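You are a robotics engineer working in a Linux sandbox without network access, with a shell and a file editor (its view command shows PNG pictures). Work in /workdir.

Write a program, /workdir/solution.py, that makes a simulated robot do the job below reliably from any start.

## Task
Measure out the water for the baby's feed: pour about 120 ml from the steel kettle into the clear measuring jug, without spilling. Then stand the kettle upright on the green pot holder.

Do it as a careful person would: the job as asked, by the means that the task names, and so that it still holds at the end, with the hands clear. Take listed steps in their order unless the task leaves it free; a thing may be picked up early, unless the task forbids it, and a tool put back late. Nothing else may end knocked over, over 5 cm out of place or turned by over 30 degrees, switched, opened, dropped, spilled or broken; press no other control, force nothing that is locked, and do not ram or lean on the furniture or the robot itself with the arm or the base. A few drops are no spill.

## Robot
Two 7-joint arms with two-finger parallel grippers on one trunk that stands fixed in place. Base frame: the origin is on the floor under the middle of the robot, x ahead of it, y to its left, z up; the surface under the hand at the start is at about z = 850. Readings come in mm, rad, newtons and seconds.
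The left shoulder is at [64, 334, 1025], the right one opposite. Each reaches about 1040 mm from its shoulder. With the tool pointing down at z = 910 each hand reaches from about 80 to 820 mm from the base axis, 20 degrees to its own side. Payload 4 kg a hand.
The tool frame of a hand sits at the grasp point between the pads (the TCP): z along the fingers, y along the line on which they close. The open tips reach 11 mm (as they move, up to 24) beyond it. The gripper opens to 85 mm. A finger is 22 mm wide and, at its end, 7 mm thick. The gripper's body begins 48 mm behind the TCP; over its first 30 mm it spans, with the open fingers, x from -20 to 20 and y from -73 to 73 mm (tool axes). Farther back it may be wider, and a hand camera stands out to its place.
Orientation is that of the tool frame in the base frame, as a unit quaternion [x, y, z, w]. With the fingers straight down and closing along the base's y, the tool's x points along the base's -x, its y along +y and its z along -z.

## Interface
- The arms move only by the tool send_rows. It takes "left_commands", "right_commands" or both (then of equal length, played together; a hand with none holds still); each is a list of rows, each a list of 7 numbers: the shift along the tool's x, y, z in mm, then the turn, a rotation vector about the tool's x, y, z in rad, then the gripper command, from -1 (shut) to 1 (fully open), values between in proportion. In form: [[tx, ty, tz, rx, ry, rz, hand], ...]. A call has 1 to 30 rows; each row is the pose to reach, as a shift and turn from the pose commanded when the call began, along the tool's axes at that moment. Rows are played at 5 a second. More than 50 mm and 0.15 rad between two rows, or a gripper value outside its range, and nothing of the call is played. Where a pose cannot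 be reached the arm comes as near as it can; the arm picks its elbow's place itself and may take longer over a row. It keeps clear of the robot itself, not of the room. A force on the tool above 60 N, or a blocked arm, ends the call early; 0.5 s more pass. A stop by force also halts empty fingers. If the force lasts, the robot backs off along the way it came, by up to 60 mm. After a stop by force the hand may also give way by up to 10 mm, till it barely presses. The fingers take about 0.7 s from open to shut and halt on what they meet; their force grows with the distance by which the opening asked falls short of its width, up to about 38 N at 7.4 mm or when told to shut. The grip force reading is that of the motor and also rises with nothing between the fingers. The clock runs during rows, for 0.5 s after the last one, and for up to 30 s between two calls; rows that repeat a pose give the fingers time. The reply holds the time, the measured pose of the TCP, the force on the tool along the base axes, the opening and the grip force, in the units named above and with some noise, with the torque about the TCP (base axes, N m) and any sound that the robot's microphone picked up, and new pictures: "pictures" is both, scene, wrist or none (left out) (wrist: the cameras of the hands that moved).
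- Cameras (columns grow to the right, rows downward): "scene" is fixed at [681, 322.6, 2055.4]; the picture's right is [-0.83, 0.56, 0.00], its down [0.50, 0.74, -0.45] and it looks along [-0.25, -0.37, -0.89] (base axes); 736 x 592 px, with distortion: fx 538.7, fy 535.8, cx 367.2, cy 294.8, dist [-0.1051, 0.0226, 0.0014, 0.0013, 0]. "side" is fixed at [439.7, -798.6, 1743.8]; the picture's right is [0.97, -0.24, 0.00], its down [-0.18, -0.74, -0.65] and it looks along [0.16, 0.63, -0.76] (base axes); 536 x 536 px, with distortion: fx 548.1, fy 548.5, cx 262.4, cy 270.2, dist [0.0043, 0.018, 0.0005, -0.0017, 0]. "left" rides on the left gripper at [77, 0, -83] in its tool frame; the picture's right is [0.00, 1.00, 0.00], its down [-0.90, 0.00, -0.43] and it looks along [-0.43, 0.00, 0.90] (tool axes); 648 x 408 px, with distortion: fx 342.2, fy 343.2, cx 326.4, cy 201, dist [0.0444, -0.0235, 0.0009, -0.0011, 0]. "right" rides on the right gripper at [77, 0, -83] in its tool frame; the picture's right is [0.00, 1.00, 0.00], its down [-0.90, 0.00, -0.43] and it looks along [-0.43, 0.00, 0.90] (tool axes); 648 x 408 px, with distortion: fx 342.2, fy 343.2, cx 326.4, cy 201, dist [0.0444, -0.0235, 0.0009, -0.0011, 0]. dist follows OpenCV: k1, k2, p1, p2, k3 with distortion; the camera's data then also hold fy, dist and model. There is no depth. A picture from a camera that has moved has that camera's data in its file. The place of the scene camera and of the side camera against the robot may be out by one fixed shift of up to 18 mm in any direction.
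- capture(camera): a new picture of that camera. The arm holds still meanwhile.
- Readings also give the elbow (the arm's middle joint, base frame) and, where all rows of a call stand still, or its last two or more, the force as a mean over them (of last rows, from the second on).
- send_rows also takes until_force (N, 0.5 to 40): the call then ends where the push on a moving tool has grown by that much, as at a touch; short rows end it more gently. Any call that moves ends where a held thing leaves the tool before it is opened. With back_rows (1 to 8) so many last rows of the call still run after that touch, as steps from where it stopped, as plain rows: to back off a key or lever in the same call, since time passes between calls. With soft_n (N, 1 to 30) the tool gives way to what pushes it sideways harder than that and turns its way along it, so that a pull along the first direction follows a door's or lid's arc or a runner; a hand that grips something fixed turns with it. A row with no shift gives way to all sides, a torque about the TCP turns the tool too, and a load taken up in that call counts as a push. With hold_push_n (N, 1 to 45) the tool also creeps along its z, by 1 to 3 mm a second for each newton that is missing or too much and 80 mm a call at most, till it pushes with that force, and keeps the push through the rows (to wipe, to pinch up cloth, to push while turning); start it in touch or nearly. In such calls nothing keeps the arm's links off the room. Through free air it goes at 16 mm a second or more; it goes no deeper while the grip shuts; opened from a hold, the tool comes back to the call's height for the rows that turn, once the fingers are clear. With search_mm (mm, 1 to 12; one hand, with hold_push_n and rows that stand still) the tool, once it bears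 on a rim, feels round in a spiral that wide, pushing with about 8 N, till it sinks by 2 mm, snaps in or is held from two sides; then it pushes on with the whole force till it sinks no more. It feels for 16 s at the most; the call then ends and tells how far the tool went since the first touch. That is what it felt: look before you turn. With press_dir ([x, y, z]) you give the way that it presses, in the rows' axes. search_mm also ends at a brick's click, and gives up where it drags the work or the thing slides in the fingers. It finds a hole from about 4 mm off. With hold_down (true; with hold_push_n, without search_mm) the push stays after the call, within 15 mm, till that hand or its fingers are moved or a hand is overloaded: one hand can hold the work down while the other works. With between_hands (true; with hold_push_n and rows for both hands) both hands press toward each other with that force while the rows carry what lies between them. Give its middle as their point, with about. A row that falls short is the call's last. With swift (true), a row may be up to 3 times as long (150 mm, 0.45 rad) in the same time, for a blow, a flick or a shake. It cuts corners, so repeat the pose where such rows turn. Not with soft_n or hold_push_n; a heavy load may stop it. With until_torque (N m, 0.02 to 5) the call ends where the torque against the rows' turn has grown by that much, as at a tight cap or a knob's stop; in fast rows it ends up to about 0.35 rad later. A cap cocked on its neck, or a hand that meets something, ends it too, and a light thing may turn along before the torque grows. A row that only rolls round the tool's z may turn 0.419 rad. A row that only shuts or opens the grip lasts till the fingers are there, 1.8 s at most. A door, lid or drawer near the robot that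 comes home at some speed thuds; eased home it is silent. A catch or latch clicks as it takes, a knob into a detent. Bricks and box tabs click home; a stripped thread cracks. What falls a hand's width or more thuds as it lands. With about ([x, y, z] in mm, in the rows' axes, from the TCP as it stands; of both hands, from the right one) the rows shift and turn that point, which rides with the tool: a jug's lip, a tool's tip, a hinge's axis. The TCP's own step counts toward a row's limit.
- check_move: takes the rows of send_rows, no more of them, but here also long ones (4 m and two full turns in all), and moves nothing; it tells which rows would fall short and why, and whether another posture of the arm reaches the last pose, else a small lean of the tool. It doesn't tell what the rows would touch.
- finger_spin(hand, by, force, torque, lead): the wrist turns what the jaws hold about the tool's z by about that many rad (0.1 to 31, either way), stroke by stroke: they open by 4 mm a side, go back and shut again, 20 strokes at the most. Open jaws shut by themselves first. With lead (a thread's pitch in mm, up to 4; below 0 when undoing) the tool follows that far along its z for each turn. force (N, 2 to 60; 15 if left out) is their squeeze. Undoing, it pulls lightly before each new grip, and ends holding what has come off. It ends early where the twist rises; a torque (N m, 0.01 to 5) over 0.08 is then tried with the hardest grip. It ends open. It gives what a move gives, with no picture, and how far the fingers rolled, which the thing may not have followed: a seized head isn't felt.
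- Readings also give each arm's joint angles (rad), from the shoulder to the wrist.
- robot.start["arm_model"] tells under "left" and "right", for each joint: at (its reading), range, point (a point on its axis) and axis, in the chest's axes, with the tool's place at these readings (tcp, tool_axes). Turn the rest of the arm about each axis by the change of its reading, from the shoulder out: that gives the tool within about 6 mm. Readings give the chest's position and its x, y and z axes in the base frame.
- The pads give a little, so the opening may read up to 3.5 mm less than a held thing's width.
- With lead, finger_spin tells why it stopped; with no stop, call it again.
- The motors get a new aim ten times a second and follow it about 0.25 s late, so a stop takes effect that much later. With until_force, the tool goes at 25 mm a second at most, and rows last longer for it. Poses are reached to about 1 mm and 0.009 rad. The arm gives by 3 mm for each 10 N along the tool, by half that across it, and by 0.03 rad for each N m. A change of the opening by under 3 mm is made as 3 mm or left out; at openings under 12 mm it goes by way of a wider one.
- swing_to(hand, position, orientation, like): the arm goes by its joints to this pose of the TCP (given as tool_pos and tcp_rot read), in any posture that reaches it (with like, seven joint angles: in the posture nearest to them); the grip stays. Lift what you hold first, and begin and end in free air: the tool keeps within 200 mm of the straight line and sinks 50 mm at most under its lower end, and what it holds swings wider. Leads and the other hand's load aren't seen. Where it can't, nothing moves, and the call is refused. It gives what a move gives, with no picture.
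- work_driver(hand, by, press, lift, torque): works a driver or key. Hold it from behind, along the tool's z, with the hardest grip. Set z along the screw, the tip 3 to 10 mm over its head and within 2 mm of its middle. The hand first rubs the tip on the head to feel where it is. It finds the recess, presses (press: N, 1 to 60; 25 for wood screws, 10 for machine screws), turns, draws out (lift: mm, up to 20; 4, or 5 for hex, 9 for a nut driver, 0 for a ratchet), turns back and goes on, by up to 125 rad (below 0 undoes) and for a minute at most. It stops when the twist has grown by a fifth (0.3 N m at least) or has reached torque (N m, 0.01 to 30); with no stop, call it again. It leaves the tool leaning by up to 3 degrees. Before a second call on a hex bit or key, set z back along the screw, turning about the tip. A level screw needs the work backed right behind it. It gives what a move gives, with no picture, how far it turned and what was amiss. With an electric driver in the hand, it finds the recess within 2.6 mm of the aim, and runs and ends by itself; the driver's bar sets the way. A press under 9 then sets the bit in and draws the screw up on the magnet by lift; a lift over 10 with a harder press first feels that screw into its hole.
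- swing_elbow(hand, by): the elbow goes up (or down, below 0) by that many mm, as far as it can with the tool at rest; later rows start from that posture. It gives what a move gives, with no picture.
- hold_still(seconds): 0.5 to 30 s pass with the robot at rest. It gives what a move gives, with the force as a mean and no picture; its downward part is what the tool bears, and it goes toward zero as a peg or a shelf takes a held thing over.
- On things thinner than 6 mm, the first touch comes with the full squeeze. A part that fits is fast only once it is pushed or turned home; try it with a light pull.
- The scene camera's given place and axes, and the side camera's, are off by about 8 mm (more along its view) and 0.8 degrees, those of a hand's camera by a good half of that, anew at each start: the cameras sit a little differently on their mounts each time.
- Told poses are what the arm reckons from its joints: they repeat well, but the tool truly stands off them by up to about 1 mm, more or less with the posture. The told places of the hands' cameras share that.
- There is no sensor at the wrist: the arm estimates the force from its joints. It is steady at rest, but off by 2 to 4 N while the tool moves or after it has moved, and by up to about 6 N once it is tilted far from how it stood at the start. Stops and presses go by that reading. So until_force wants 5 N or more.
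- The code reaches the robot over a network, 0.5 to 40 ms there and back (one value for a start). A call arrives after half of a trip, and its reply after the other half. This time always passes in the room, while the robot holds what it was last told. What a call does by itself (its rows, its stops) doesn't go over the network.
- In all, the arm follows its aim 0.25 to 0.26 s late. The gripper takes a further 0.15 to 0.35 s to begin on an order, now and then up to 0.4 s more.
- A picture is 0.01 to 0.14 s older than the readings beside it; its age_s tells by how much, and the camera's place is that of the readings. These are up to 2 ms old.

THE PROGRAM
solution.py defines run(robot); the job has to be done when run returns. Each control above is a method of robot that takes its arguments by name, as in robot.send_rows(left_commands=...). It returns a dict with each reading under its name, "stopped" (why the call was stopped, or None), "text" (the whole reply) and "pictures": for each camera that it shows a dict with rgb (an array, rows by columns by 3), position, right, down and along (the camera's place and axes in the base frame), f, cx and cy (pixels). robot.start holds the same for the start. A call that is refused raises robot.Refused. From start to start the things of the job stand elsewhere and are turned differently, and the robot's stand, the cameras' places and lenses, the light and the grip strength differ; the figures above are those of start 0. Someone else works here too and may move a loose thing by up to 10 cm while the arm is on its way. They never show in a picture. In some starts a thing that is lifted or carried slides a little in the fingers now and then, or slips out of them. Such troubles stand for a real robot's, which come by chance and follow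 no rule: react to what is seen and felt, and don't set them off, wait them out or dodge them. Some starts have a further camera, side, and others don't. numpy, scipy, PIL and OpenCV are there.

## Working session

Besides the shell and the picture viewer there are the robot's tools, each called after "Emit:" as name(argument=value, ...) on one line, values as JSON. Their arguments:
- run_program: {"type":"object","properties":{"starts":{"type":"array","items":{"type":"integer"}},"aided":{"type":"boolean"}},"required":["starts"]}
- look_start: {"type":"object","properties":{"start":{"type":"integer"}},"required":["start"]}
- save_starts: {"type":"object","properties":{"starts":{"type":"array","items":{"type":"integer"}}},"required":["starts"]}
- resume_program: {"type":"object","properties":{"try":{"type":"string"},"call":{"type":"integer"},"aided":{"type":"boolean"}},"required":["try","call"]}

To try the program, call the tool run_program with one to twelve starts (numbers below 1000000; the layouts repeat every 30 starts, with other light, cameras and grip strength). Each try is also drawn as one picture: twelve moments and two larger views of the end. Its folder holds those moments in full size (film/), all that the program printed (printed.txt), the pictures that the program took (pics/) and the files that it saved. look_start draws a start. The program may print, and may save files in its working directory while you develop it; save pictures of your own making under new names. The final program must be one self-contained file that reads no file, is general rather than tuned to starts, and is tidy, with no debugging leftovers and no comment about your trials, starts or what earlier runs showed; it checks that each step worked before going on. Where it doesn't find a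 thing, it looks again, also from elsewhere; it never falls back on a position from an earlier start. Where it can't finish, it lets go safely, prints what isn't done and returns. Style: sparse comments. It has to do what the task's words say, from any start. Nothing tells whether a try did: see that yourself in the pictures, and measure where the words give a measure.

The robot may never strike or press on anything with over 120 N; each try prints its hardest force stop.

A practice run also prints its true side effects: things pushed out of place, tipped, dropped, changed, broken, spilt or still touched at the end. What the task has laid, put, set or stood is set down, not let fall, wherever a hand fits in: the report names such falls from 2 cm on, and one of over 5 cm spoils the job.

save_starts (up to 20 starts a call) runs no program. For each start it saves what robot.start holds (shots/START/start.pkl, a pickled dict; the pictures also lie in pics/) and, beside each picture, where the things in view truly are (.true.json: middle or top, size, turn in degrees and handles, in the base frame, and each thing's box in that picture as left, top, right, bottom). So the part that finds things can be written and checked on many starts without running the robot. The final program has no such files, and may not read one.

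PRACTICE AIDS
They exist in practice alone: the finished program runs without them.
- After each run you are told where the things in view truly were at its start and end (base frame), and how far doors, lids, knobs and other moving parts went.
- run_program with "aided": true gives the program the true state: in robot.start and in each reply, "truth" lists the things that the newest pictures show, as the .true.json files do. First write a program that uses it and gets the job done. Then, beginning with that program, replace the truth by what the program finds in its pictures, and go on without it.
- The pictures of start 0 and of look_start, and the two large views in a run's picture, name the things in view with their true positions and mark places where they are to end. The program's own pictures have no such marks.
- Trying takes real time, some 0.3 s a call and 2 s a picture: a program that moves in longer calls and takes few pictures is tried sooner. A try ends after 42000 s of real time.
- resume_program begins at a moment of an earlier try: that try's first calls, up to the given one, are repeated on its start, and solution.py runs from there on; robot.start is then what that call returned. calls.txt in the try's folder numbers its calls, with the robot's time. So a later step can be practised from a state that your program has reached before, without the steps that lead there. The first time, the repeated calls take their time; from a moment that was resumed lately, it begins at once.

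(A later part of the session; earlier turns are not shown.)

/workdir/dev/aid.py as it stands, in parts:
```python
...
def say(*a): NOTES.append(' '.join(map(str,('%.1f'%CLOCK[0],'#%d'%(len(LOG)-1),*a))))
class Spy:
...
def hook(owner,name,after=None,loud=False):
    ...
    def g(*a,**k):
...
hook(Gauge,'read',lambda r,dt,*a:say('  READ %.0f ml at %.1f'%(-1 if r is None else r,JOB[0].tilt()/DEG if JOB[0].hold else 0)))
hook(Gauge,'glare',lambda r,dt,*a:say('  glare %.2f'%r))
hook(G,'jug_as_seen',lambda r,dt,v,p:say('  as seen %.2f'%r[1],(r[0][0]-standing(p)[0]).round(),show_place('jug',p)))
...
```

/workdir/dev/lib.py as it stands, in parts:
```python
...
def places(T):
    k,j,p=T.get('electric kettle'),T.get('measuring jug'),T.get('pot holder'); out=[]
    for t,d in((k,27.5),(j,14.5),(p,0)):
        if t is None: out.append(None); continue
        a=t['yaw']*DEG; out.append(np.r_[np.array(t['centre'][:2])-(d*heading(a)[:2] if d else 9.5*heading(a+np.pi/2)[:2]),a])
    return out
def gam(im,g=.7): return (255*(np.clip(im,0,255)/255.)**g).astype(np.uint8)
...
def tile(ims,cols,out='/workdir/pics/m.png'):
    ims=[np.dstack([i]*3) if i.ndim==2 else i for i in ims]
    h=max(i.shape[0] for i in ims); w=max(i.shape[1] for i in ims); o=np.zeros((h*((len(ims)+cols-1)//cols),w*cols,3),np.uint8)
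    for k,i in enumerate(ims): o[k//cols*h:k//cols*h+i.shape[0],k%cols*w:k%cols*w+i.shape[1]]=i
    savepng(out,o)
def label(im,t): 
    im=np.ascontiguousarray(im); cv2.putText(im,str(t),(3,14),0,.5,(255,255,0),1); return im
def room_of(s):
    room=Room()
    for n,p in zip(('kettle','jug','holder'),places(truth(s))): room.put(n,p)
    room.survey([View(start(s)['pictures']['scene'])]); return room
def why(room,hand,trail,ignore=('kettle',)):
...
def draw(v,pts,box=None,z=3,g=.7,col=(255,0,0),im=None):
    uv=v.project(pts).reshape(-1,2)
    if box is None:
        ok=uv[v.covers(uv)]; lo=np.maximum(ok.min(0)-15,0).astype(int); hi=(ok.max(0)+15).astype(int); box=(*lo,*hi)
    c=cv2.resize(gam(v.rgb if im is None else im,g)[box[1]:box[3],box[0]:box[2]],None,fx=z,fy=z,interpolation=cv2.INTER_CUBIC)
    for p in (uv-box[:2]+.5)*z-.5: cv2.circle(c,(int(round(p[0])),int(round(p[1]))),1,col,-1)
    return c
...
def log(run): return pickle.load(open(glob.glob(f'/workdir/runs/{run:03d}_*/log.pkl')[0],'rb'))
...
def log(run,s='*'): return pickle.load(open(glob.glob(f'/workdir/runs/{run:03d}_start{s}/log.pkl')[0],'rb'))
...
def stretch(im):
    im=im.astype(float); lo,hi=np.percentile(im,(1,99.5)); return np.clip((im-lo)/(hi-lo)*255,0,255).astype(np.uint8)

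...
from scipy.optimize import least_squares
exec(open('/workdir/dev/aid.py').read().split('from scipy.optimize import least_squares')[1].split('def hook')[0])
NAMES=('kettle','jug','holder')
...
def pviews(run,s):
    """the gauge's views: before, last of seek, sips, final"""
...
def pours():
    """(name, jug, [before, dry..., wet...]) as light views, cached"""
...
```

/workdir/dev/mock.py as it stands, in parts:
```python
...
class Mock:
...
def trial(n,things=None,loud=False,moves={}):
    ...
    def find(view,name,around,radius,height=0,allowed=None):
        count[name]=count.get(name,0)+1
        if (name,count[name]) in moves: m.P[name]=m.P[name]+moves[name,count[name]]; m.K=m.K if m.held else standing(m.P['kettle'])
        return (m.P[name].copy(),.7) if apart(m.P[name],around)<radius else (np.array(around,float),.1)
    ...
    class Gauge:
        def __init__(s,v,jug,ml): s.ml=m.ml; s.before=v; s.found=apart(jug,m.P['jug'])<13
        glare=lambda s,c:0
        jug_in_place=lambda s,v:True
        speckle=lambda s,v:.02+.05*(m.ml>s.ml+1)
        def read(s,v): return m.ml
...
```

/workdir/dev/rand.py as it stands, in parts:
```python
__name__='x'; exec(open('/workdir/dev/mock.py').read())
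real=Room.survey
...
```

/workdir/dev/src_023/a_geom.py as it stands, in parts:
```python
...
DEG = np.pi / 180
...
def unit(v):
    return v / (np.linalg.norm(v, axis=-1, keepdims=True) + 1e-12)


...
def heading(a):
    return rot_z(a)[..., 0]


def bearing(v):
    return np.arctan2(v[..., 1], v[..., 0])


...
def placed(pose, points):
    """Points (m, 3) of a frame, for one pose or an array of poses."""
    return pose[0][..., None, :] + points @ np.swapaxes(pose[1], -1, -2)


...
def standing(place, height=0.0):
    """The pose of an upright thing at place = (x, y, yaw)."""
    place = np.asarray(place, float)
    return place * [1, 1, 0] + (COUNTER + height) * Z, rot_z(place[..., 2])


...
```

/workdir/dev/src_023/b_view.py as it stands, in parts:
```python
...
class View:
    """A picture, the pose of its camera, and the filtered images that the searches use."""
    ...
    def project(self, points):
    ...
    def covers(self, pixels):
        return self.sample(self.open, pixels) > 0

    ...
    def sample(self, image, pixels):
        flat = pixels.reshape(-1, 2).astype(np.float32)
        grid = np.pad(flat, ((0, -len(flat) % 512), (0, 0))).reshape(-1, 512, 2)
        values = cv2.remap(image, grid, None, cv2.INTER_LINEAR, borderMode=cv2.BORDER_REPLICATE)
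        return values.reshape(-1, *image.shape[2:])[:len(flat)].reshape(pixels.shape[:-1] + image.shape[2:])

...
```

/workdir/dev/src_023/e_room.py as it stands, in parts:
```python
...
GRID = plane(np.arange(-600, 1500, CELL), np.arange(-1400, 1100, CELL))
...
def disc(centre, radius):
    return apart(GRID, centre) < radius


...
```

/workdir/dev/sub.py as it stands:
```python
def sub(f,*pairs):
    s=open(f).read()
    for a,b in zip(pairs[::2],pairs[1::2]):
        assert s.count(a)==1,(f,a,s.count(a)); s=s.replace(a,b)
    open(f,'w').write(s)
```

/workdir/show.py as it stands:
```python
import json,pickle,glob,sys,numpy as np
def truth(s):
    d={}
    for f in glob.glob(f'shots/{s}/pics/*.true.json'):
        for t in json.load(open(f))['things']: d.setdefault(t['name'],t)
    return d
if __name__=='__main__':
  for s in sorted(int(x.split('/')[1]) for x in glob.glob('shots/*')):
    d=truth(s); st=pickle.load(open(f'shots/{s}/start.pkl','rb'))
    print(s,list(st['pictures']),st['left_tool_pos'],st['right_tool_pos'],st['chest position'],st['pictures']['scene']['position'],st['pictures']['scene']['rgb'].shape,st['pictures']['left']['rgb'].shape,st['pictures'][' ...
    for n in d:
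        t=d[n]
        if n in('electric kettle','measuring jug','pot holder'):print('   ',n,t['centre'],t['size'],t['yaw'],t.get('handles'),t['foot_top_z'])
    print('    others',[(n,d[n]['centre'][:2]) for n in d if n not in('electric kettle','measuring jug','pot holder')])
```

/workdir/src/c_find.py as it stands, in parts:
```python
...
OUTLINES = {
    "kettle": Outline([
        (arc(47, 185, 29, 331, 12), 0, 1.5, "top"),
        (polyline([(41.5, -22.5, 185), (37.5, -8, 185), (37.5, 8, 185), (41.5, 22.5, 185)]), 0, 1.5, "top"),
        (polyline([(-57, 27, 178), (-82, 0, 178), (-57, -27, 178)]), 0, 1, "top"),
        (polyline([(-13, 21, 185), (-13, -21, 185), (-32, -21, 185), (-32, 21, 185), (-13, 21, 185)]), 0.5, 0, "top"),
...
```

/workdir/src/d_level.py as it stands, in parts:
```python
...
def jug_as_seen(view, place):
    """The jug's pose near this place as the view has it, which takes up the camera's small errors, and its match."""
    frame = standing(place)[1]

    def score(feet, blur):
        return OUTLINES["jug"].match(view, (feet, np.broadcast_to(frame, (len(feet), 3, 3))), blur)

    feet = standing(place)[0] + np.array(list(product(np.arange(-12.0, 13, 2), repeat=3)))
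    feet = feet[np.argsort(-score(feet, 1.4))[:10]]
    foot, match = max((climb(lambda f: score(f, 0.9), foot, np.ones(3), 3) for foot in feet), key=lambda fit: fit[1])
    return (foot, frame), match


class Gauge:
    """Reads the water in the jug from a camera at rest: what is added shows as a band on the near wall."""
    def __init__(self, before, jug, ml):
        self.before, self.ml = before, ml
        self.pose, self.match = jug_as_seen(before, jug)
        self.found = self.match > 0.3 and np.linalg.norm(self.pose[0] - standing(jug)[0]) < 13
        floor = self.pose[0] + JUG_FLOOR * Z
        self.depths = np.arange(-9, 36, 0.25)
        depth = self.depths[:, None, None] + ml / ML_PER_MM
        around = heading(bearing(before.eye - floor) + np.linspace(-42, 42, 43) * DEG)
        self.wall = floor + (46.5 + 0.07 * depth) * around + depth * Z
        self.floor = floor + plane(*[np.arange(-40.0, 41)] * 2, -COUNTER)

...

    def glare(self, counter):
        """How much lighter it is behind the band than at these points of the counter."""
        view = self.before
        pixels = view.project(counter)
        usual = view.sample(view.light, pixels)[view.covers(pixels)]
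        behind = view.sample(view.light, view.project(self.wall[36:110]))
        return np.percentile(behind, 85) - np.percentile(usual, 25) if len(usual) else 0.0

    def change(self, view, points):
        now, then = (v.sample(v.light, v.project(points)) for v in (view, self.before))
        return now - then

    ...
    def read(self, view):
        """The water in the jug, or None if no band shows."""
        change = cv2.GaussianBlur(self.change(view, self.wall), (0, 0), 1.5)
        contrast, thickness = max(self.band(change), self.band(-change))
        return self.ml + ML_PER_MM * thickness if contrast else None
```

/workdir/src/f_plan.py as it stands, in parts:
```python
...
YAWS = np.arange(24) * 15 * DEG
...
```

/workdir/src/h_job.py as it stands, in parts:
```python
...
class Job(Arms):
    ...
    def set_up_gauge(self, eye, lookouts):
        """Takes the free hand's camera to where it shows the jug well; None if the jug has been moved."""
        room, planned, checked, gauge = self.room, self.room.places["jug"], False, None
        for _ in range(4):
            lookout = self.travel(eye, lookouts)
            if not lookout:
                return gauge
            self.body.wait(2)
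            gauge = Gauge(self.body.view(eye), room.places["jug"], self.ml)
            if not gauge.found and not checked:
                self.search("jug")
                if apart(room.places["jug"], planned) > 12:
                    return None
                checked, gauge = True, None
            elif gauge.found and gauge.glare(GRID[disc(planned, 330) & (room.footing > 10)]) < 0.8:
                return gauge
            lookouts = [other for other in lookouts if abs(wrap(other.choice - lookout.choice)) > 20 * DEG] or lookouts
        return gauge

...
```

Emit:
run_program(starts=[48870,77004,700129,1003,35122,400016,600458,950505], aided=true)

```text
start 48870: the program ran to its end; ended at 317 s after 199 calls; force stops 0; side effects: none; picture: runs/026_start48870/film.png
truly, at the start (base frame, mm): electric kettle middle [749.0, -326.0, 946.0], turned -14.0 degrees; measuring jug middle [285.0, -294.0, 922.0], turned -98.0 degrees; pot holder middle [385.0, 315.0, 856.0], turned -155.0 degrees; milk powder jar middle [515.0, 102.0, 897.0], turned -90.0 degrees; baby bottle middle [500.0, -77.0, 896.0], turned -115.0 degrees; measuring scoop middle [536.0, 99.0, 891.0], turned 179.0 degrees; jar lid middle [482.0, 11.0, 857.0], turned -90.0 degrees; kettle lid middle [723.0, -319.0, 1035.0], turned to -0.0 degrees (shut 0.0, open 80.0); baby bottle hood middle [571.0, -122.0, 884.0], turned -70.0 degrees; teal teat ring middle [571.0, -122.0, 877.0], turned -70.0 degrees
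truly, at the end (base frame, mm): electric kettle middle [394.0, 306.0, 957.0], turned -44.0 degrees; measuring jug middle [285.0, -294.0, 922.0], turned -98.0 degrees; pot holder middle [383.0, 314.0, 856.0], turned -155.0 degrees; onion end middle [362.0, 660.0, 868.0], turned -20.0 degrees; kettle lid middle [375.0, 327.0, 1045.0], turned to -0.0 degrees (shut 0.0, open 80.0); lemon peel middle [445.0, 660.0, 868.0], turned -65.0 degrees; chopping board middle [418.0, 687.0, 856.0], turned -88.0 degrees; kettle switch middle [452.0, 252.0, 1049.0], turned to 0.0 degrees (shut 0.0, open 12.0)
truly, parts that move: kettle lid turns from 0 (shut) to 80 (open) degrees: -0 at the start, -0 to -0 on the way, -0 at the end; sink light switch turns from -7 (shut) to 7 (open) degrees: -7 at the start, -7 to -7 on the way, -7 at the end; ceiling light switch turns from -7 (shut) to 7 (open) degrees: 7 at the start, 7 to 7 on the way, 7 at the end; right socket switch turns from -7 (shut) to 7 (open) degrees: -7 at the start, -7 to -7 on the way, -7 at the end; left socket switch turns from -7 (shut) to 7 (open) degrees: -7 at the start, -7 to -7 on the way, -7 at the end; kettle switch turns from 0 (shut) to 12 (open) degrees: 0 at the start, 0 to 0 on the way, 0 at the end
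The jug holds about 120 ml.

start 77004: the program ran to its end; ended at 300 s after 190 calls; force stops 0; side effects: none; picture: runs/026_start77004/film.png
truly, at the start (base frame, mm): electric kettle middle [757.0, -334.0, 946.0], turned -120.0 degrees; measuring jug middle [369.0, -59.0, 922.0], turned -74.0 degrees; pot holder middle [409.0, 342.0, 856.0], turned -168.0 degrees; baby bottle middle [601.0, 23.0, 896.0], turned -115.0 degrees; jar lid middle [582.0, 111.0, 857.0], turned -90.0 degrees; milk powder jar middle [615.0, 202.0, 897.0], turned -90.0 degrees; measuring scoop middle [636.0, 199.0, 891.0], turned 179.0 degrees
truly, at the end (base frame, mm): electric kettle middle [420.0, 334.0, 957.0], turned -46.0 degrees; measuring jug middle [369.0, -59.0, 922.0], turned -74.0 degrees; pot holder middle [408.0, 340.0, 856.0], turned -169.0 degrees; kettle lid middle [402.0, 355.0, 1045.0], turned to -0.0 degrees (shut 0.0, open 80.0); onion end middle [462.0, 760.0, 868.0], turned -20.0 degrees; kitchen scale tare button middle [145.0, -734.0, 869.0], slid to -0.0 (shut 0.0, open 2.0); kitchen scale middle [200.0, -820.0, 859.0], turned 180.0 degrees; kettle switch middle [477.0, 278.0, 1049.0], turned to 0.0 degrees (shut 0.0, open 12.0); lemon peel middle [545.0, 760.0, 868.0], turned -65.0 degrees; chopping board middle [518.0, 787.0, 856.0], turned -88.0 degrees
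truly, parts that move: kitchen scale tare button slides from 0 (shut) to 2 (open) mm: -0 at the start, -0 to -0 on the way, -0 at the end; kettle switch turns from 0 (shut) to 12 (open) degrees: 0 at the start, 0 to 0 on the way, 0 at the end; kettle lid turns from 0 (shut) to 80 (open) degrees: -0 at the start, -0 to -0 on the way, -0 at the end
The jug holds about 116 ml.

start 700129: the program ran to its end; ended at 394 s after 272 calls; force stops 0; side effects: none; picture: runs/026_start700129/film.png
truly, at the start (base frame, mm): electric kettle middle [604.0, -830.0, 946.0], turned 52.0 degrees; measuring jug middle [347.0, -522.0, 922.0], turned -137.0 degrees; pot holder middle [756.0, -106.0, 856.0], turned -178.0 degrees
truly, at the end (base frame, mm): electric kettle middle [746.0, -69.0, 957.0], turned 105.0 degrees; measuring jug middle [347.0, -522.0, 922.0], turned -137.0 degrees; pot holder middle [756.0, -107.0, 856.0], turned -178.0 degrees; baby bottle middle [618.0, -514.0, 896.0], turned -160.0 degrees; baby bottle hood middle [636.0, -596.0, 884.0], turned -115.0 degrees
truly, parts that move: kettle lid turns from 0 (shut) to 80 (open) degrees: -0 at the start, -0 to -0 on the way, -0 at the end; kettle switch turns from 0 (shut) to 12 (open) degrees: 0 at the start, 0 to 0 on the way, 0 at the end
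Trouble: the handle is sliding out of the jaws.
The jug holds about 120 ml.

start 1003: the program ran to its end; ended at 330 s after 229 calls; force stops 0; side effects: none; picture: runs/026_start1003/film.png
truly, at the start (base frame, mm): electric kettle middle [713.0, -289.0, 946.0], turned -130.0 degrees; measuring jug middle [313.0, -147.0, 922.0], turned -87.0 degrees; pot holder middle [405.0, 319.0, 856.0], turned -177.0 degrees; milk powder jar middle [565.0, 152.0, 897.0], turned -90.0 degrees; measuring scoop middle [586.0, 149.0, 891.0], turned 179.0 degrees; jar lid middle [531.0, 61.0, 857.0], turned -90.0 degrees; baby bottle middle [550.0, -27.0, 896.0], turned -115.0 degrees; kitchen scale tare button middle [95.0, -784.0, 869.0], slid to -0.0 (shut 0.0, open 2.0)
truly, at the end (base frame, mm): electric kettle middle [421.0, 311.0, 957.0], turned -45.0 degrees; measuring jug middle [313.0, -147.0, 922.0], turned -87.0 degrees; pot holder middle [402.0, 319.0, 856.0], turned -177.0 degrees; kettle lid middle [405.0, 331.0, 1045.0], turned to -0.0 degrees (shut 0.0, open 80.0); onion end middle [412.0, 710.0, 868.0], turned -20.0 degrees; lemon peel middle [495.0, 710.0, 868.0], turned -65.0 degrees; chopping board middle [468.0, 737.0, 856.0], turned -88.0 degrees; kitchen scale tare button middle [95.0, -784.0, 869.0], slid to -0.0 (shut 0.0, open 2.0); kettle switch middle [479.0, 255.0, 1047.0], turned to 0.0 degrees (shut 0.0, open 12.0); kitchen scale middle [150.0, -870.0, 859.0], turned 180.0 degrees
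truly, parts that move: kitchen scale tare button slides from 0 (shut) to 2 (open) mm: -0 at the start, -0 to -0 on the way, -0 at the end; kettle switch turns from 0 (shut) to 12 (open) degrees: 0 at the start, 0 to 0 on the way, 0 at the end; kettle lid turns from 0 (shut) to 80 (open) degrees: -0 at the start, -0 to -0 on the way, -0 at the end; right socket switch turns from -7 (shut) to 7 (open) degrees: -7 at the start, -7 to -7 on the way, -7 at the end; left socket switch turns from -7 (shut) to 7 (open) degrees: -7 at the start, -7 to -7 on the way, -7 at the end; sink light switch turns from -7 (shut) to 7 (open) degrees: -7 at the start, -7 to -7 on the way, -7 at the end; ceiling light switch turns from -7 (shut) to 7 (open) degrees: 7 at the start, 7 to 7 on the way, 7 at the end
The jug holds about 123 ml.

start 35122: the program ran to its end; ended at 430 s after 273 calls; force stops 0; side effects: none; picture: runs/026_start35122/film.png
truly, at the start (base frame, mm): electric kettle middle [632.0, -187.0, 946.0], turned 116.0 degrees; measuring jug middle [688.0, 84.0, 922.0], turned -109.0 degrees; pot holder middle [634.0, 438.0, 856.0], turned -123.0 degrees; kitchen scale tare button middle [395.0, -734.0, 869.0], slid to -0.0 (shut 0.0, open 2.0)
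truly, at the end (base frame, mm): electric kettle middle [600.0, 430.0, 957.0], turned -151.0 degrees; measuring jug middle [688.0, 84.0, 922.0], turned -109.0 degrees; pot holder middle [637.0, 435.0, 856.0], turned -122.0 degrees; kettle switch middle [530.0, 392.0, 1048.0], turned to 0.0 degrees (shut 0.0, open 12.0); kitchen scale tare button middle [395.0, -734.0, 869.0], slid to -0.0 (shut 0.0, open 2.0); kettle lid middle [623.0, 444.0, 1045.0], turned to -0.0 degrees (shut 0.0, open 80.0); kitchen scale middle [450.0, -820.0, 859.0], turned 180.0 degrees; tea towel middle [169.0, -842.0, 869.0], its own corners [[134.0, -734.0, 851.0], [66.0, -851.0, 851.0], [327.0, -844.0, 851.0], [227.0, -814.0, 873.0]], 20% lying open
truly, parts that move: kitchen scale tare button slides from 0 (shut) to 2 (open) mm: -0 at the start, -0 to -0 on the way, -0 at the end; kettle switch turns from 0 (shut) to 12 (open) degrees: 0 at the start, 0 to 0 on the way, 0 at the end; kettle lid turns from 0 (shut) to 80 (open) degrees: -0 at the start, -0 to -0 on the way, -0 at the end; right socket switch turns from -7 (shut) to 7 (open) degrees: -7 at the start, -7 to -7 on the way, -7 at the end
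The jug holds about 118 ml.

start 400016: the program ran to its end; ended at 339 s after 252 calls; force stops 0; side effects: none; picture: runs/026_start400016/film.png
truly, at the start (base frame, mm): electric kettle middle [581.0, -295.0, 946.0], turned -155.0 degrees; measuring jug middle [521.0, -30.0, 922.0], turned 114.0 degrees; pot holder middle [562.0, 314.0, 856.0], turned 107.0 degrees; kettle switch middle [509.0, -329.0, 1038.0], turned to 0.0 degrees (shut 0.0, open 12.0); kettle lid middle [606.0, -284.0, 1035.0], turned to -0.0 degrees (shut 0.0, open 80.0)
truly, at the end (base frame, mm): electric kettle middle [548.0, 304.0, 957.0], turned -164.0 degrees; measuring jug middle [521.0, -30.0, 922.0], turned 114.0 degrees; pot holder middle [563.0, 314.0, 856.0], turned 107.0 degrees; kitchen scale tare button middle [295.0, -734.0, 869.0], slid to -0.0 (shut 0.0, open 2.0); kitchen scale middle [350.0, -820.0, 859.0], turned 180.0 degrees; kettle switch middle [472.0, 281.0, 1049.0], turned to 0.0 degrees (shut 0.0, open 12.0); kettle lid middle [576.0, 309.0, 1045.0], turned to -0.0 degrees (shut 0.0, open 80.0)
truly, parts that move: kettle switch turns from 0 (shut) to 12 (open) degrees: 0 at the start, 0 to 0 on the way, 0 at the end; kettle lid turns from 0 (shut) to 80 (open) degrees: -0 at the start, -0 to -0 on the way, -0 at the end; kitchen scale tare button slides from 0 (shut) to 2 (open) mm: -0 at the start, -0 to -0 on the way, -0 at the end
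The jug holds about 124 ml.

start 600458: the program ran to its end; ended at 564 s after 375 calls; force stops 0; side effects: none; picture: runs/026_start600458/film.png
truly, at the start (base frame, mm): electric kettle middle [899.0, -300.0, 946.0], turned -85.0 degrees; measuring jug middle [619.0, 19.0, 922.0], turned -103.0 degrees; pot holder middle [654.0, 350.0, 856.0], turned -130.0 degrees; kitchen scale tare button middle [395.0, -684.0, 869.0], slid to -0.0 (shut 0.0, open 2.0); kitchen scale middle [450.0, -770.0, 859.0], turned 180.0 degrees; tea towel middle [169.0, -792.0, 869.0], its own corners [[134.0, -684.0, 851.0], [66.0, -801.0, 851.0], [327.0, -794.0, 851.0], [227.0, -764.0, 873.0]], 20% lying open
truly, at the end (base frame, mm): electric kettle middle [626.0, 339.0, 957.0], turned -151.0 degrees; measuring jug middle [619.0, 19.0, 922.0], turned -103.0 degrees; pot holder middle [657.0, 348.0, 856.0], turned -129.0 degrees; kitchen scale tare button middle [395.0, -684.0, 869.0], slid to -0.0 (shut 0.0, open 2.0); kitchen scale middle [450.0, -770.0, 859.0], turned 180.0 degrees; tea towel middle [169.0, -792.0, 869.0], its own corners [[134.0, -684.0, 851.0], [66.0, -801.0, 851.0], [327.0, -794.0, 851.0], [227.0, -764.0, 873.0]], 20% lying open; kettle switch middle [555.0, 303.0, 1048.0], turned to 0.0 degrees (shut 0.0, open 12.0); timer dial middle [310.0, -950.0, 898.0], turned to 0.0 degrees (shut 0.0, open 355.0)
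truly, parts that move: kitchen scale tare button slides from 0 (shut) to 2 (open) mm: -0 at the start, -0 to -0 on the way, -0 at the end; timer dial turns from 0 (shut) to 355 (open) degrees: 0 at the start, 0 to 0 on the way, 0 at the end; kettle lid turns from 0 (shut) to 80 (open) degrees: -0 at the start, -0 to -0 on the way, -0 at the end; kettle switch turns from 0 (shut) to 12 (open) degrees: 0 at the start, 0 to 0 on the way, 0 at the end
The jug holds about 0 ml.
Not done: that is not the 120 ml asked for.

start 950505: the program ran to its end; ended at 424 s after 345 calls; force stops 0; side effects: none; picture: runs/026_start950505/film.png
truly, at the start (base frame, mm): electric kettle middle [521.0, -959.0, 946.0], turned -174.0 degrees; measuring jug middle [483.0, -332.0, 922.0], turned 150.0 degrees; pot holder middle [803.0, -219.0, 856.0], turned 55.0 degrees; kettle switch middle [442.0, -968.0, 1038.0], turned to 0.0 degrees (shut 0.0, open 12.0)
truly, at the end (base frame, mm): electric kettle middle [798.0, -238.0, 957.0], turned -136.0 degrees; measuring jug middle [483.0, -332.0, 922.0], turned 150.0 degrees; pot holder middle [805.0, -216.0, 856.0], turned 56.0 degrees; baby bottle middle [582.0, -550.0, 896.0], turned -160.0 degrees; baby bottle hood middle [601.0, -631.0, 884.0], turned -115.0 degrees; teal teat ring middle [601.0, -631.0, 877.0], turned -115.0 degrees
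truly, parts that move: kettle switch turns from 0 (shut) to 12 (open) degrees: 0 at the start, 0 to 0 on the way, 0 at the end; kettle lid turns from 0 (shut) to 80 (open) degrees: -0 at the start, -0 to -0 on the way, -0 at the end; right socket switch turns from -7 (shut) to 7 (open) degrees: -7 at the start, -7 to -7 on the way, -7 at the end; left socket switch turns from -7 (shut) to 7 (open) degrees: -7 at the start, -7 to -7 on the way, -7 at the end; sink light switch turns from -7 (shut) to 7 (open) degrees: -7 at the start, -7 to -7 on the way, -7 at the end
Trouble: test.
The jug holds about 117 ml.
```

```bash
cd /workdir; ls runs | tail -22 | tr '\n' ' '; export OMP_NUM_THREADS=1; for d in runs/026_*; do echo "${d#*start}: $(grep READ $d/notes.txt | awk '$4>0{printf "%s@%.0f ",$4,$7}') | $(grep -E '> (take|tow|put_a|back|give|pour)|TROUBLE|SWING|REFUSED|SABO' $d/notes.txt | awk '{printf "%s ",$4}')"; done; grep -v -E "track|find (overview|spot|marks)" runs/026_start600458/notes.txt | sed -n '/SABOTAGE/,$p' | cut -c1-120 | awk '/speckle|READ/{printf "%s%s ", $4, ($3=="READ")?"@"$7:""; next} {print}' | head -50
```

```text
023_start88 023_start89 024_start108 024_start109 024_start110 024_start111 024_start113 024_start114 024_start90 024_start91 024_start94 024_start96 024_start97 024_start99 026_start1003 026_start35122 026_start400016 026_start48870 026_start600458 026_start700129 026_start77004 026_start950505 1003: 35@64 60@66 93@67 111@68 123@68 123@68 123@0 123@0  | kettle take_kettle take_kettle pour 
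35122: 50@64 69@66 99@67 119@67 120@67 118@-0 118@-0  | jug take_kettle pour pour put_aside take_kettle 
400016: 18@67 41@68 93@69 111@69 95@69 108@70 126@71 115@71 114@2 124@2  | holder take_kettle pour 
48870: 35@65 61@67 88@68 110@69 122@69 121@69 119@0 120@0  | take_kettle tow_kettle take_kettle pour 
600458:  | kettle jug holder take_kettle pour put_aside take_kettle 
700129: 35@65 69@65 102@66 120@66 120@66 119@0 120@0  | take_kettle pour the back_off put_aside take_kettle pour 
77004: 23@62 55@64 78@65 101@66 117@66 116@66 117@2 116@2  | take_kettle pour 
950505: 30@68 64@70 90@72 109@72 117@72 117@72 117@1 117@1  | take_kettle pour cut test back_off pour 
65.2 #28 SABOTAGE kettle
65.2 #28 SABOTAGE jug
65.2 #28 SABOTAGE holder
65.2 #28 > take_kettle
65.2 #28   plan_grasp 17 7.4 4.8s
86.0 #30   travel take_kettle right 17 ('7.4', ('right', 1, np.float64(0.20943951023931956))) 0.0s
86.0 #30 > reach right
86.0 #31   find locate 648 0.46 kettle [ 902. -270.] -84 err [6. 2. 1.] 0.6s
88.2 #33   find locate 648 0.45 kettle [ 902. -270.] -84 err [5. 2. 1.] 0.6s
100.3 #41   shut 27.8 33.5
105.8 #45 > pour
111.9 #47   travel pour right 29 ('0.5', [4.97, 25]) 0.2s
117.6 #49   travel set_up_gauge left 172 ('0.3', np.float64(1.5707963267948966)) 0.1s
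120.1 #51   as seen 0.42 [-4. 11. -5.] jug [622.   7.] -102 err [ -0. -26.   1.]
120.1 #51   glare 0.56
120.1 #53 > seek_flow left
0.015 0.015 -1@20.0 0.015 -1@24.0 0.016 -1@28.0 0.014 -1@32.0 0.015 -1@36.0 0.016 -1@37.0 0.017 -1@39.4 0.016 -1@40.8 0.015 -1@43.1 0.018 -1@46.1 0.016 -1@42.2 0.026 152.8 #100 > sip left
-1@42.8 -1@44.7 -1@46.6 -1@48.5 -1@50.3 -1@52.2 -1@54.1 -1@56.0 -1@57.8 -1@59.7 -1@63.8 -1@62.5 -1@64.3 -1@66.2 -1@68.1 -1@70.0 -1@71.8 -1@73.7 -1@75.6 -1@77.5 -1@79.3 -1@81.2 -1@83.1 -1@85.0 -1@86.8 -1@86.5 -1@1.9 412.8 #286 > put_on_holder
417.9 #288   travel rest left 1 ('0.0', None) 0.1s
417.9 #290   travel put_on_holder right 0 None 0.0s
417.9 #290 > put_aside
431.8 #295   travel put_aside right 120 ('3.7', [690.0, -200.0, 3.67]) 0.6s
431.8 #295 > land 0
442.4 #301 STOP send_rows stopped in row 22 (right hand): the force on the tool changed by as much as was asked; the com
442.4 #302   released; tool z 1194.6 960.1
450.2 #306 > search kettle
452.3 #307   travel search right 270 ('0.0', np.float64(3.141592653589793)) 0.1s
452.3 #308   find locate 648 0.74 kettle [ 695. -191.] -153 err [ 2. -2.  1.] 1.2s
455.0 #310   find locate 648 0.74 kettle [ 695. -191.] -154 err [ 2. -2.  0.] 1.3s
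455.0 #310 > take_kettle
455.0 #310   plan_grasp 23 2.2 1.6s
464.7 #311 MOVED mug [270.0, -1070.0, 897.0] 110.0 [140.0, -1050.0, 897.0] 60.0 swing_to
470.6 #314   travel rest right 1 ('0.0', None) 0.2s
476.9 #316   travel take_kettle left 23 ('2.6', ('left', 1, np.float64(0.20943951023931956))) 0.1s
476.9 #316 > reach left
476.9 #317   find locate 648 0.61 kettle [ 695. -190.] -153 err [ 2. -1.  1.] 0.6s
490.1 #325   shut 27.4 33.6
495.4 #329 > put_on_holder
503.8 #335   travel put_on_holder left 64 ('0.0', [675.4, 358.75, 3.67]) 0.3s
509.5 #337   travel put_on_holder right 100 ('1.1', np.float64(4.974188368183839)) 0.1s
509.5 #338   find locate 648 0.88 holder [650. 352.] -40 err [ 4. -4.  0.] 0.1s
511.2 #340   find locate 648 0.88 holder [651. 351.] 51 err [ 4. -5.  1.] 0.1s
511.2 #340 > put_on_holder
516.1 #342   travel rest right 1 ('0.0', None) 0.1s
518.0 #345   travel put_on_holder left 55 ('0.0', [650.73, 351.23, 3.67]) 0.2s
522.7 #347   travel put_on_holder right 80 ('1.1', np.float64(4.974188368183839)) 0.1s
522.7 #348   find locate 648 0.87 holder [651. 352.] 50 err [ 4. -4.  0.] 0.1s
522.7 #348 > land 12.0
528.1 #357   find locate 648 0.50 holder [650. 350.] 51 err [ 3. -6.  1.] 0.1s
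532.4 #357 STOP send_rows stopped in row 18 (left hand): the force on the tool changed by as much as was asked; the comm
```

```bash
cd /workdir; export OMP_NUM_THREADS=1; cat > /tmp/a.py <<'EOF'
exec(open('/workdir/dev/lib.py').read())
V=pviews(26,600458); g=Gauge(V[0],V[-1].jug,0); print(len(V),g.match,g.found,g.pose[0]-standing(V[-1].jug)[0],V[-1].jug,places(V[-1].T)[1])
S=[v for v in V if 'sip' in v.tag]
P=placed(g.pose,OUTLINES['jug'].strokes.reshape(-1,3))
tile([label(draw(v,P,(0,0,648,408),z=.85),v.i) for v in (V[0],S[3] if S else V[-3],S[-1] if S else V[-2],V[-1])],2)
EOF
python /tmp/a.py
```

```text
40 0.41674655656648896 True [-3.5 11.  -5. ] [622.19   7.06  17.07] [622.26  33.13  -1.8 ]
```

View /workdir/pics/m.png

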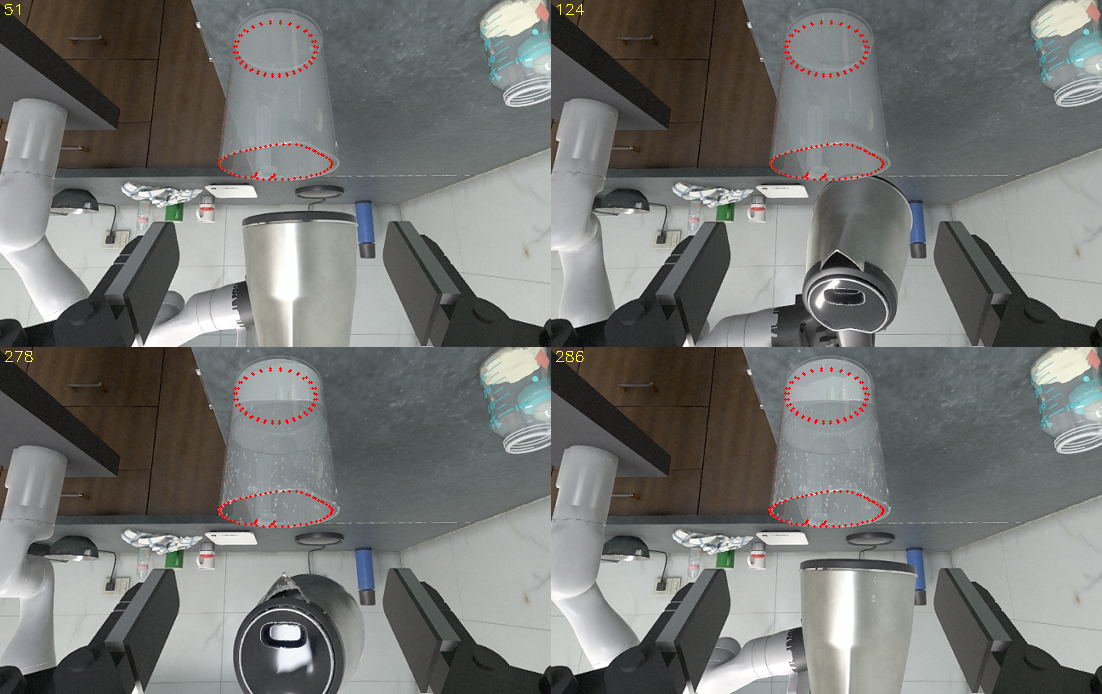

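```bash
cd /workdir; export OMP_NUM_THREADS=1; grep -E "as seen|glare" runs/026_*/notes.txt | cut -c15-110; cat > /tmp/a.py <<'EOF'
exec(open('/workdir/dev/lib.py').read())
ims=[]
for name,jug,W in pours():
    if name not in ('26/400016',): continue
    g=Gauge(W[0],jug,0)
    for v in W[-9:]:
        r=g.read(v); c=cv2.GaussianBlur(g.change(v,g.wall),(0,0),1.5); im=np.clip(128+c[::-1]*300,0,255).astype(np.uint8); im=np.dstack([cv2.resize(im,(190,180))]*3).copy()
        p=np.median(c,1)[::-1]; cv2.polylines(im,[np.c_[60+p*250,np.arange(180)].astype(np.int32)],False,(255,0,0))
        ims.append(label(np.pad(im,((0,3),(0,3),(0,0))),'%s %.0f'%(name,r or -1)))
    def crop(v,g):
        uv=v.project(g.pose[0]+np.r_[60*heading(YAWS),60*heading(YAWS)+40*Z]); lo=np.maximum(uv.min(0)-5,0).astype(int); hi=(uv.max(0)+5).astype(int); z=183/max(hi-lo)
        return cv2.resize(stretch(v.rgb[lo[1]:hi[1],lo[0]:hi[0]]),None,fx=z,fy=z,interpolation=cv2.INTER_CUBIC)
    ims+=[ims[-1]*0,crop(W[0],g),crop(W[-1],g)]
for name,jug,W in pours():
    if name=='26/950505':
        g=Gauge(W[0],jug,64); ims+=[crop(W[0],g),crop(W[-1],g)]
        L=pickle.load(open('runs/026_start950505/log.pkl','rb'))
        for t,n,r,T in L:
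            if n=='capture' and t.endswith('set_up_gauge'):
                (c,p),=r['pictures'].items(); v0=View({**p,'rgb':cv2.imdecode(np.frombuffer(p['rgb'],np.uint8),1)},r['job']['corr'][c]); print('whole band',Gauge(v0,jug,0).read(W[-1]),(v0.eye-W[-1].eye).round()); break
tile(ims,5)
EOF
python /tmp/a.py
```

```text
1003/notes.txt:142.5 #64   as seen 0.81 [-2. -0. -0.] jug [ 312. -133.] -86 err [ 0. -0.  1.]
1003/notes.txt:142.5 #64   glare 0.58
35122/notes.txt:120.7 #47   as seen 0.01 [-2.  4. -4.] jug [723.  16.] -91 err [ 30. -81.  18.]
35122/notes.txt:144.2 #62   as seen 0.78 [-0.  0.  0.] jug [692.  97.] -109 err [-1. -1. -0.]
35122/notes.txt:144.2 #62   glare 0.33
400016/notes.txt:125.4 #54   as seen 0.57 [-0. -3.  1.] jug [525. -43.] 115 err [-2.  1.  1.]
400016/notes.txt:125.4 #54   glare 0.39
48870/notes.txt:149.1 #60   as seen 0.64 [-1. -1.  1.] jug [ 286. -280.] -97 err [-1. -1.  1.]
48870/notes.txt:149.1 #60   glare 0.59
600458/notes.txt:120.1 #51   as seen 0.42 [-4. 11. -5.] jug [622.   7.] -102 err [ -0. -26.   1.
600458/notes.txt:120.1 #51   glare 0.56
700129/notes.txt:113.7 #45   as seen 0.74 [ 3. -1.  0.] jug [ 357. -512.] -137 err [-1. -0. -0.]
700129/notes.txt:113.7 #45   glare 0.56
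700129/notes.txt:255.0 #156   as seen 0.69 [2. 0. 1.] jug [ 357. -512.] -137 err [-1. -0. -0.]
700129/notes.txt:255.0 #156   glare 0.58
77004/notes.txt:131.8 #53   as seen 0.82 [-1. -2. -1.] jug [365. -45.] -74 err [0. 0. 0.]
77004/notes.txt:131.8 #53   glare 0.46
950505/notes.txt:122.0 #55   as seen 0.52 [-1. -2. -2.] jug [ 496. -336.] 151 err [1. 3. 1.]
950505/notes.txt:122.0 #55   glare 0.38
950505/notes.txt:241.5 #181   as seen 0.46 [ 1. -5. -3.] jug [ 496. -336.] 151 err [1. 3. 1.]
950505/notes.txt:241.5 #181   glare 0.42
whole band 115.71437131329003 [-1. -0.  0.]
```

View /workdir/pics/m.png

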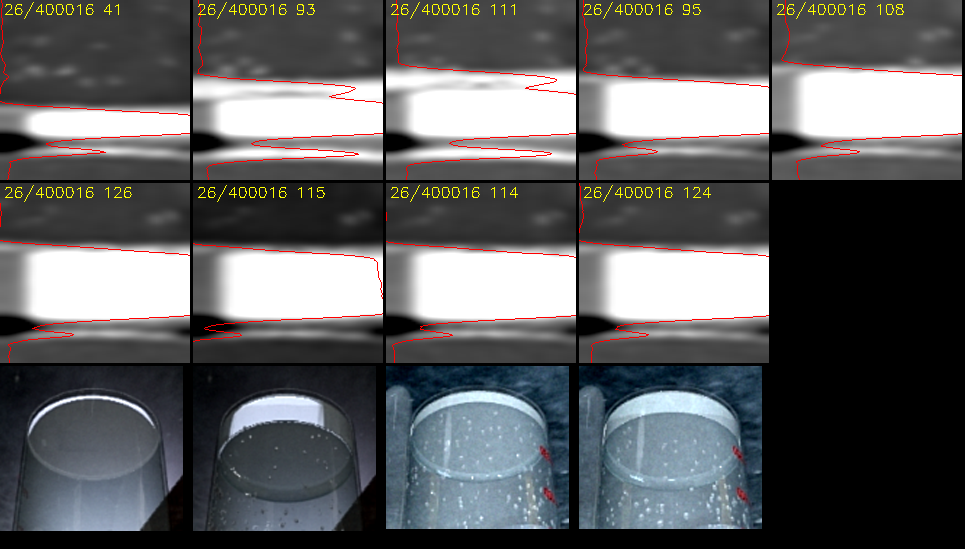

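```bash
cd /workdir; export OMP_NUM_THREADS=1; cat > /tmp/a.py <<'EOF'
exec(open('/workdir/dev/lib.py').read())
ims=[]
for name,jug,W in pours():
    if name not in ('26/400016',): continue
    g=Gauge(W[0],jug,0)
    for v in (W[0],W[-8],W[-7],W[-6],W[-3],W[-1]):
        uv=v.project(g.wall.reshape(-1,3)); c=uv.mean(0).astype(int) if v is W[0] else c
        im=cv2.resize(gam(v.rgb[max(c[1]-32,0):c[1]+22,c[0]-40:c[0]+40],.6),None,fx=4,fy=4,interpolation=cv2.INTER_NEAREST)
        ims.append(label(np.pad(im,((0,3),(0,3),(0,0))),'%.0f'%(g.read(v) or -1)))
        print(np.median(v.sample(v.rgb.mean(2).astype(np.float32),v.project(g.wall[:120:4,15:30])),1).astype(int))
tile(ims,3)
EOF
python /tmp/a.py
```

```text
[ 71  71  79  86  75  71  70  80 130 187 186 130  93  90  91  91  91  92  92  92  93  93  94  94  95  96  96  96  97  97]
[ 57  58  64  70  60  74 115 128 144 191 204 201 200 201 201 200 201 201 201 182 147 117 126 148 126  90  74  74  75  76]
[ 58  60  66  71  63  77 117 129 158 199 208 203 203 204 204 204 204 205 205 205 206 195 156 136 128 157 140  95  76  76]
[ 57  57  65  71  61  58  68 106 138 182 206 202 200 201 201 201 201 202 201 202 202 201 192 183 154 109  84  73  74  75]
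[ 49  51  57  60  52  50  58  90 119 161 184 178 177 177 175 168 162 162 163 163 163 164 164 164 164 165 166 154 106  89]
[ 56  57  64  70  59  56  64  98 132 177 203 197 196 196 196 189 181 180 180 180 181 181 181 182 182 183 185 172 104 101]
```

View /workdir/pics/m.png

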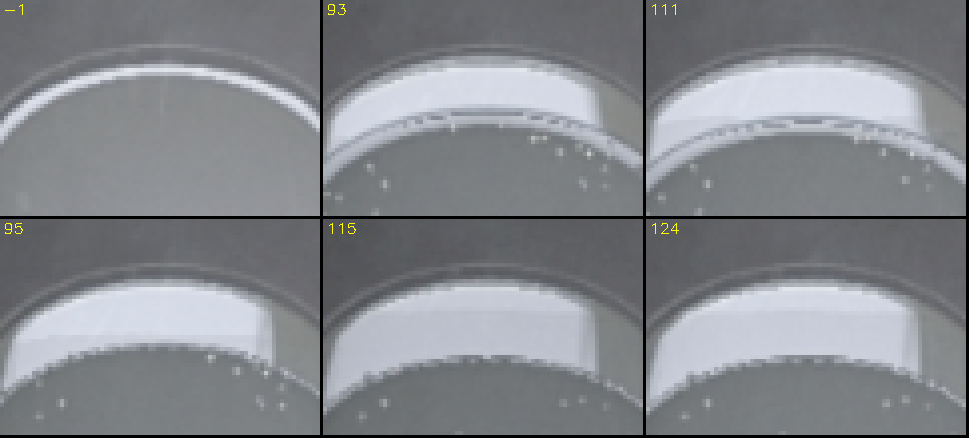

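```bash
cd /workdir; export OMP_NUM_THREADS=1; cat > /tmp/a.py <<'EOF'
exec(open('/workdir/dev/lib.py').read())
o=[]
for name,jug,W in pours():
    g=Gauge(W[0],jug,0); v=W[0]; b=v.sample(v.light,v.project(g.wall)); p=np.percentile(b,70,axis=1)
    d=v.eye-g.pose[0]
    o.append((p[20:56].max()-np.median(p[56:100]),name,g.match,np.arcsin(unit(d)[2])/DEG))
for x in sorted(o)[::-1][:12]: print('%.2f %s match %.2f el %.0f'%x)
print(len(o))
EOF
python /tmp/a.py
```

```text
0.71 26/400016 match 0.57 el 37
0.24 26/700129 match 0.69 el 36
0.22 26/950505 match 0.46 el 35
0.01 23/89 match 0.67 el 37
0.01 26/77004 match 0.82 el 35
0.01 24/109 match 0.84 el 36
0.00 23/65 match 0.76 el 36
0.00 21/36 match 0.48 el 38
0.00 24/94 match 0.64 el 37
0.00 23/70 match 0.82 el 36
0.00 24/99 match 0.70 el 36
0.00 21/46 match 0.84 el 36
44
```

```bash
cd /workdir; export OMP_NUM_THREADS=1; grep -B7 -A1 TROUBLE runs/026_start700129/notes.txt | cut -c1-150; python - <<'EOF'
exec(open('dev/sub.py').read())
s=open('src/d_level.py').read()
sub('src/d_level.py',s[s.index('    def glare('):s.index('    def change(')],'''    def dazzled(self, counter):
        """Whether it is much lighter behind the band than at these points of the counter, or the jug's floor glints."""
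        view = self.before
        pixels = view.project(counter)
        usual = view.sample(view.light, pixels)[view.covers(pixels)]
        wall = view.sample(view.light, view.project(self.wall))
        behind, floor = wall[np.abs(self.depths - 9) < 9], wall[np.abs(self.depths) < 4]
        glare = np.percentile(behind, 85) - np.percentile(usual, 25) if len(usual) else 0.0
        return glare > 0.8 or np.percentile(floor, 70, axis=1).max() - np.percentile(behind, 70) > 0.45

''',
'''    feet = standing(place)[0] + np.array(list(product(np.arange(-12.0, 13, 2), repeat=3)))
''','''    guesses = standing([place, find(view, "jug", place, 120)[0]])[0]
    feet = (guesses[:, None] + list(product(np.arange(-12.0, 13, 2), repeat=3))).reshape(-1, 3)
''','standing(jug)[0]) < 13','standing(jug)[0]) < 11')
sub('src/h_job.py','gauge.glare(GRID[disc(planned, 330) & (room.footing > 10)]) < 0.8','not gauge.dazzled(GRID[disc(planned, 330) & (room.footing > 10)])')
sub('dev/aid.py',"hook(Gauge,'glare',lambda r,dt,*a:say('  glare %.2f'%r))","hook(Gauge,'dazzled',lambda r,dt,*a:say('  dazzled',r))")
sub('dev/mock.py','glare=lambda','dazzled=lambda')
EOF
cat > /tmp/a.py <<'EOF'
exec(open('/workdir/dev/lib.py').read())
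rng=np.random.default_rng(0); k=int(sys.argv[1])
for name,jug,W in pours()[k::2]:
    if name in('23/79','26/950505','26/700129','21/36'): continue
    if name=='26/600458': jug=jug+[0,25,0]
    o=[]; a=bearing(W[0].eye-jug)
    for d,b in ((0,0),(9,a),(-9,a),(16,a),(-16,a),(25,a),(-25,a),(20,a+1.5),(-50,a),(45,rng.uniform(0,7))):
        g=Gauge(W[0],jug+d*heading(b),0); o.append('%.0f'%(g.read(W[-1]) or 0) if g.found else '.')
        if not d: o.append('(%.0f)'%np.linalg.norm(g.pose[0]-standing(jug)[0]))
    print(name,*o,flush=True)
EOF
(python /tmp/a.py 0 > /tmp/ta.txt 2>&1 & python /tmp/a.py 1 > /tmp/tb.txt 2>&1; wait); paste /tmp/ta.txt /tmp/tb.txt
```

```text
154.9 #101   track  tilt 67.7 gap 21.8 slip [ 0 15  7 -8  0  0] | true rot [0 0 0] lip [ 4 0 -1] foot [ 4 -2 0] 0.6s
156.7 #103   speckle 0.082
156.7 #103 > sip left
160.1 #106   READ -1 ml at 63.2
160.1 #107   track  tilt 63.2 gap 22.1 slip [ 0 15  7 -8  0  0] | true rot [0 1 0] lip [ 1 -3 2] foot [ 0 -3 -2] 1.2s
169.6 #112   READ 35 ml at 65.1
169.6 #113   track* tilt 65.1 gap 22.1 slip [ 0 18  9 -9  0  0] | true rot [ 0 0 -1] lip [ 2 2 -1] foot [2 1 0] 0.7s
178.4 #118 TROUBLE the handle is sliding out of the jaws
178.4 #118 > back_off
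20/0 120 (2) . 121 . . . . . . .	20/15 117 (0) 117 116 . . . . . . .
20/2 156 (0) 157 157 . . . . . . .	20/21 115 (2) 115 116 . . . . . . .
20/7 119 (1) 119 118 . . . . . . .	21/31 85 (1) 85 85 . . . . . . .
21/43 111 (5) . 110 . . . . . . .	21/38 113 (3) . 113 . . . . . . .
21/52 112 (0) 112 112 . . . . . . .	21/46 118 (1) 118 118 . . . . . . .
23/63 127 (3) . 127 . . . . . . .	21/57 116 (8) . 115 . 115 . . . . .
23/70 125 (2) 125 125 . . . . . . .	23/65 123 (2) . 123 . . . . . . .
23/72 118 (4) 118 118 . . . . . . .	23/71 118 (5) 118 . . . . . . . .
23/77 126 (3) 126 126 . . . . . . .	23/74 126 (4) . 126 . . . . . . .
23/82 125 (4) . 124 . . . . . . .	23/85 120 (1) 120 120 . . . . . . .
23/88 130 (3) 129 124 . . . . . . .	23/89 128 (6) 128 . 128 . . . . . .
24/108 114 (2) 114 114 . . . . . . .	24/109 123 (6) . 123 . . . . . . .
24/110 117 (4) . 118 . . . . . . .	24/111 126 (7) 126 . 127 . . . . . .
24/113 122 (3) . 123 . . . . . . .	24/114 116 (3) 116 115 . . . . . . .
24/90 117 (4) . 117 . . . . . . .	24/91 120 (5) . 120 . . . . . . .
24/94 125 (3) 125 124 . . . . . . .	24/96 119 (5) 119 . . . . . . . .
24/97 119 (3) 119 120 . . . . . . .	24/99 124 (3) 124 124 . . . . . . .
26/1003 123 (3) 123 123 . . . . . . .	26/35122 118 (0) 118 118 . . . . . . .
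26/400016 124 (3) 123 . . . . . . . .	26/48870 120 (2) 121 121 . . . . . . .
26/600458 0 (1) 0 0 . . . . . . .	
26/77004 117 (3) 116 116 . . . . . . .	
```

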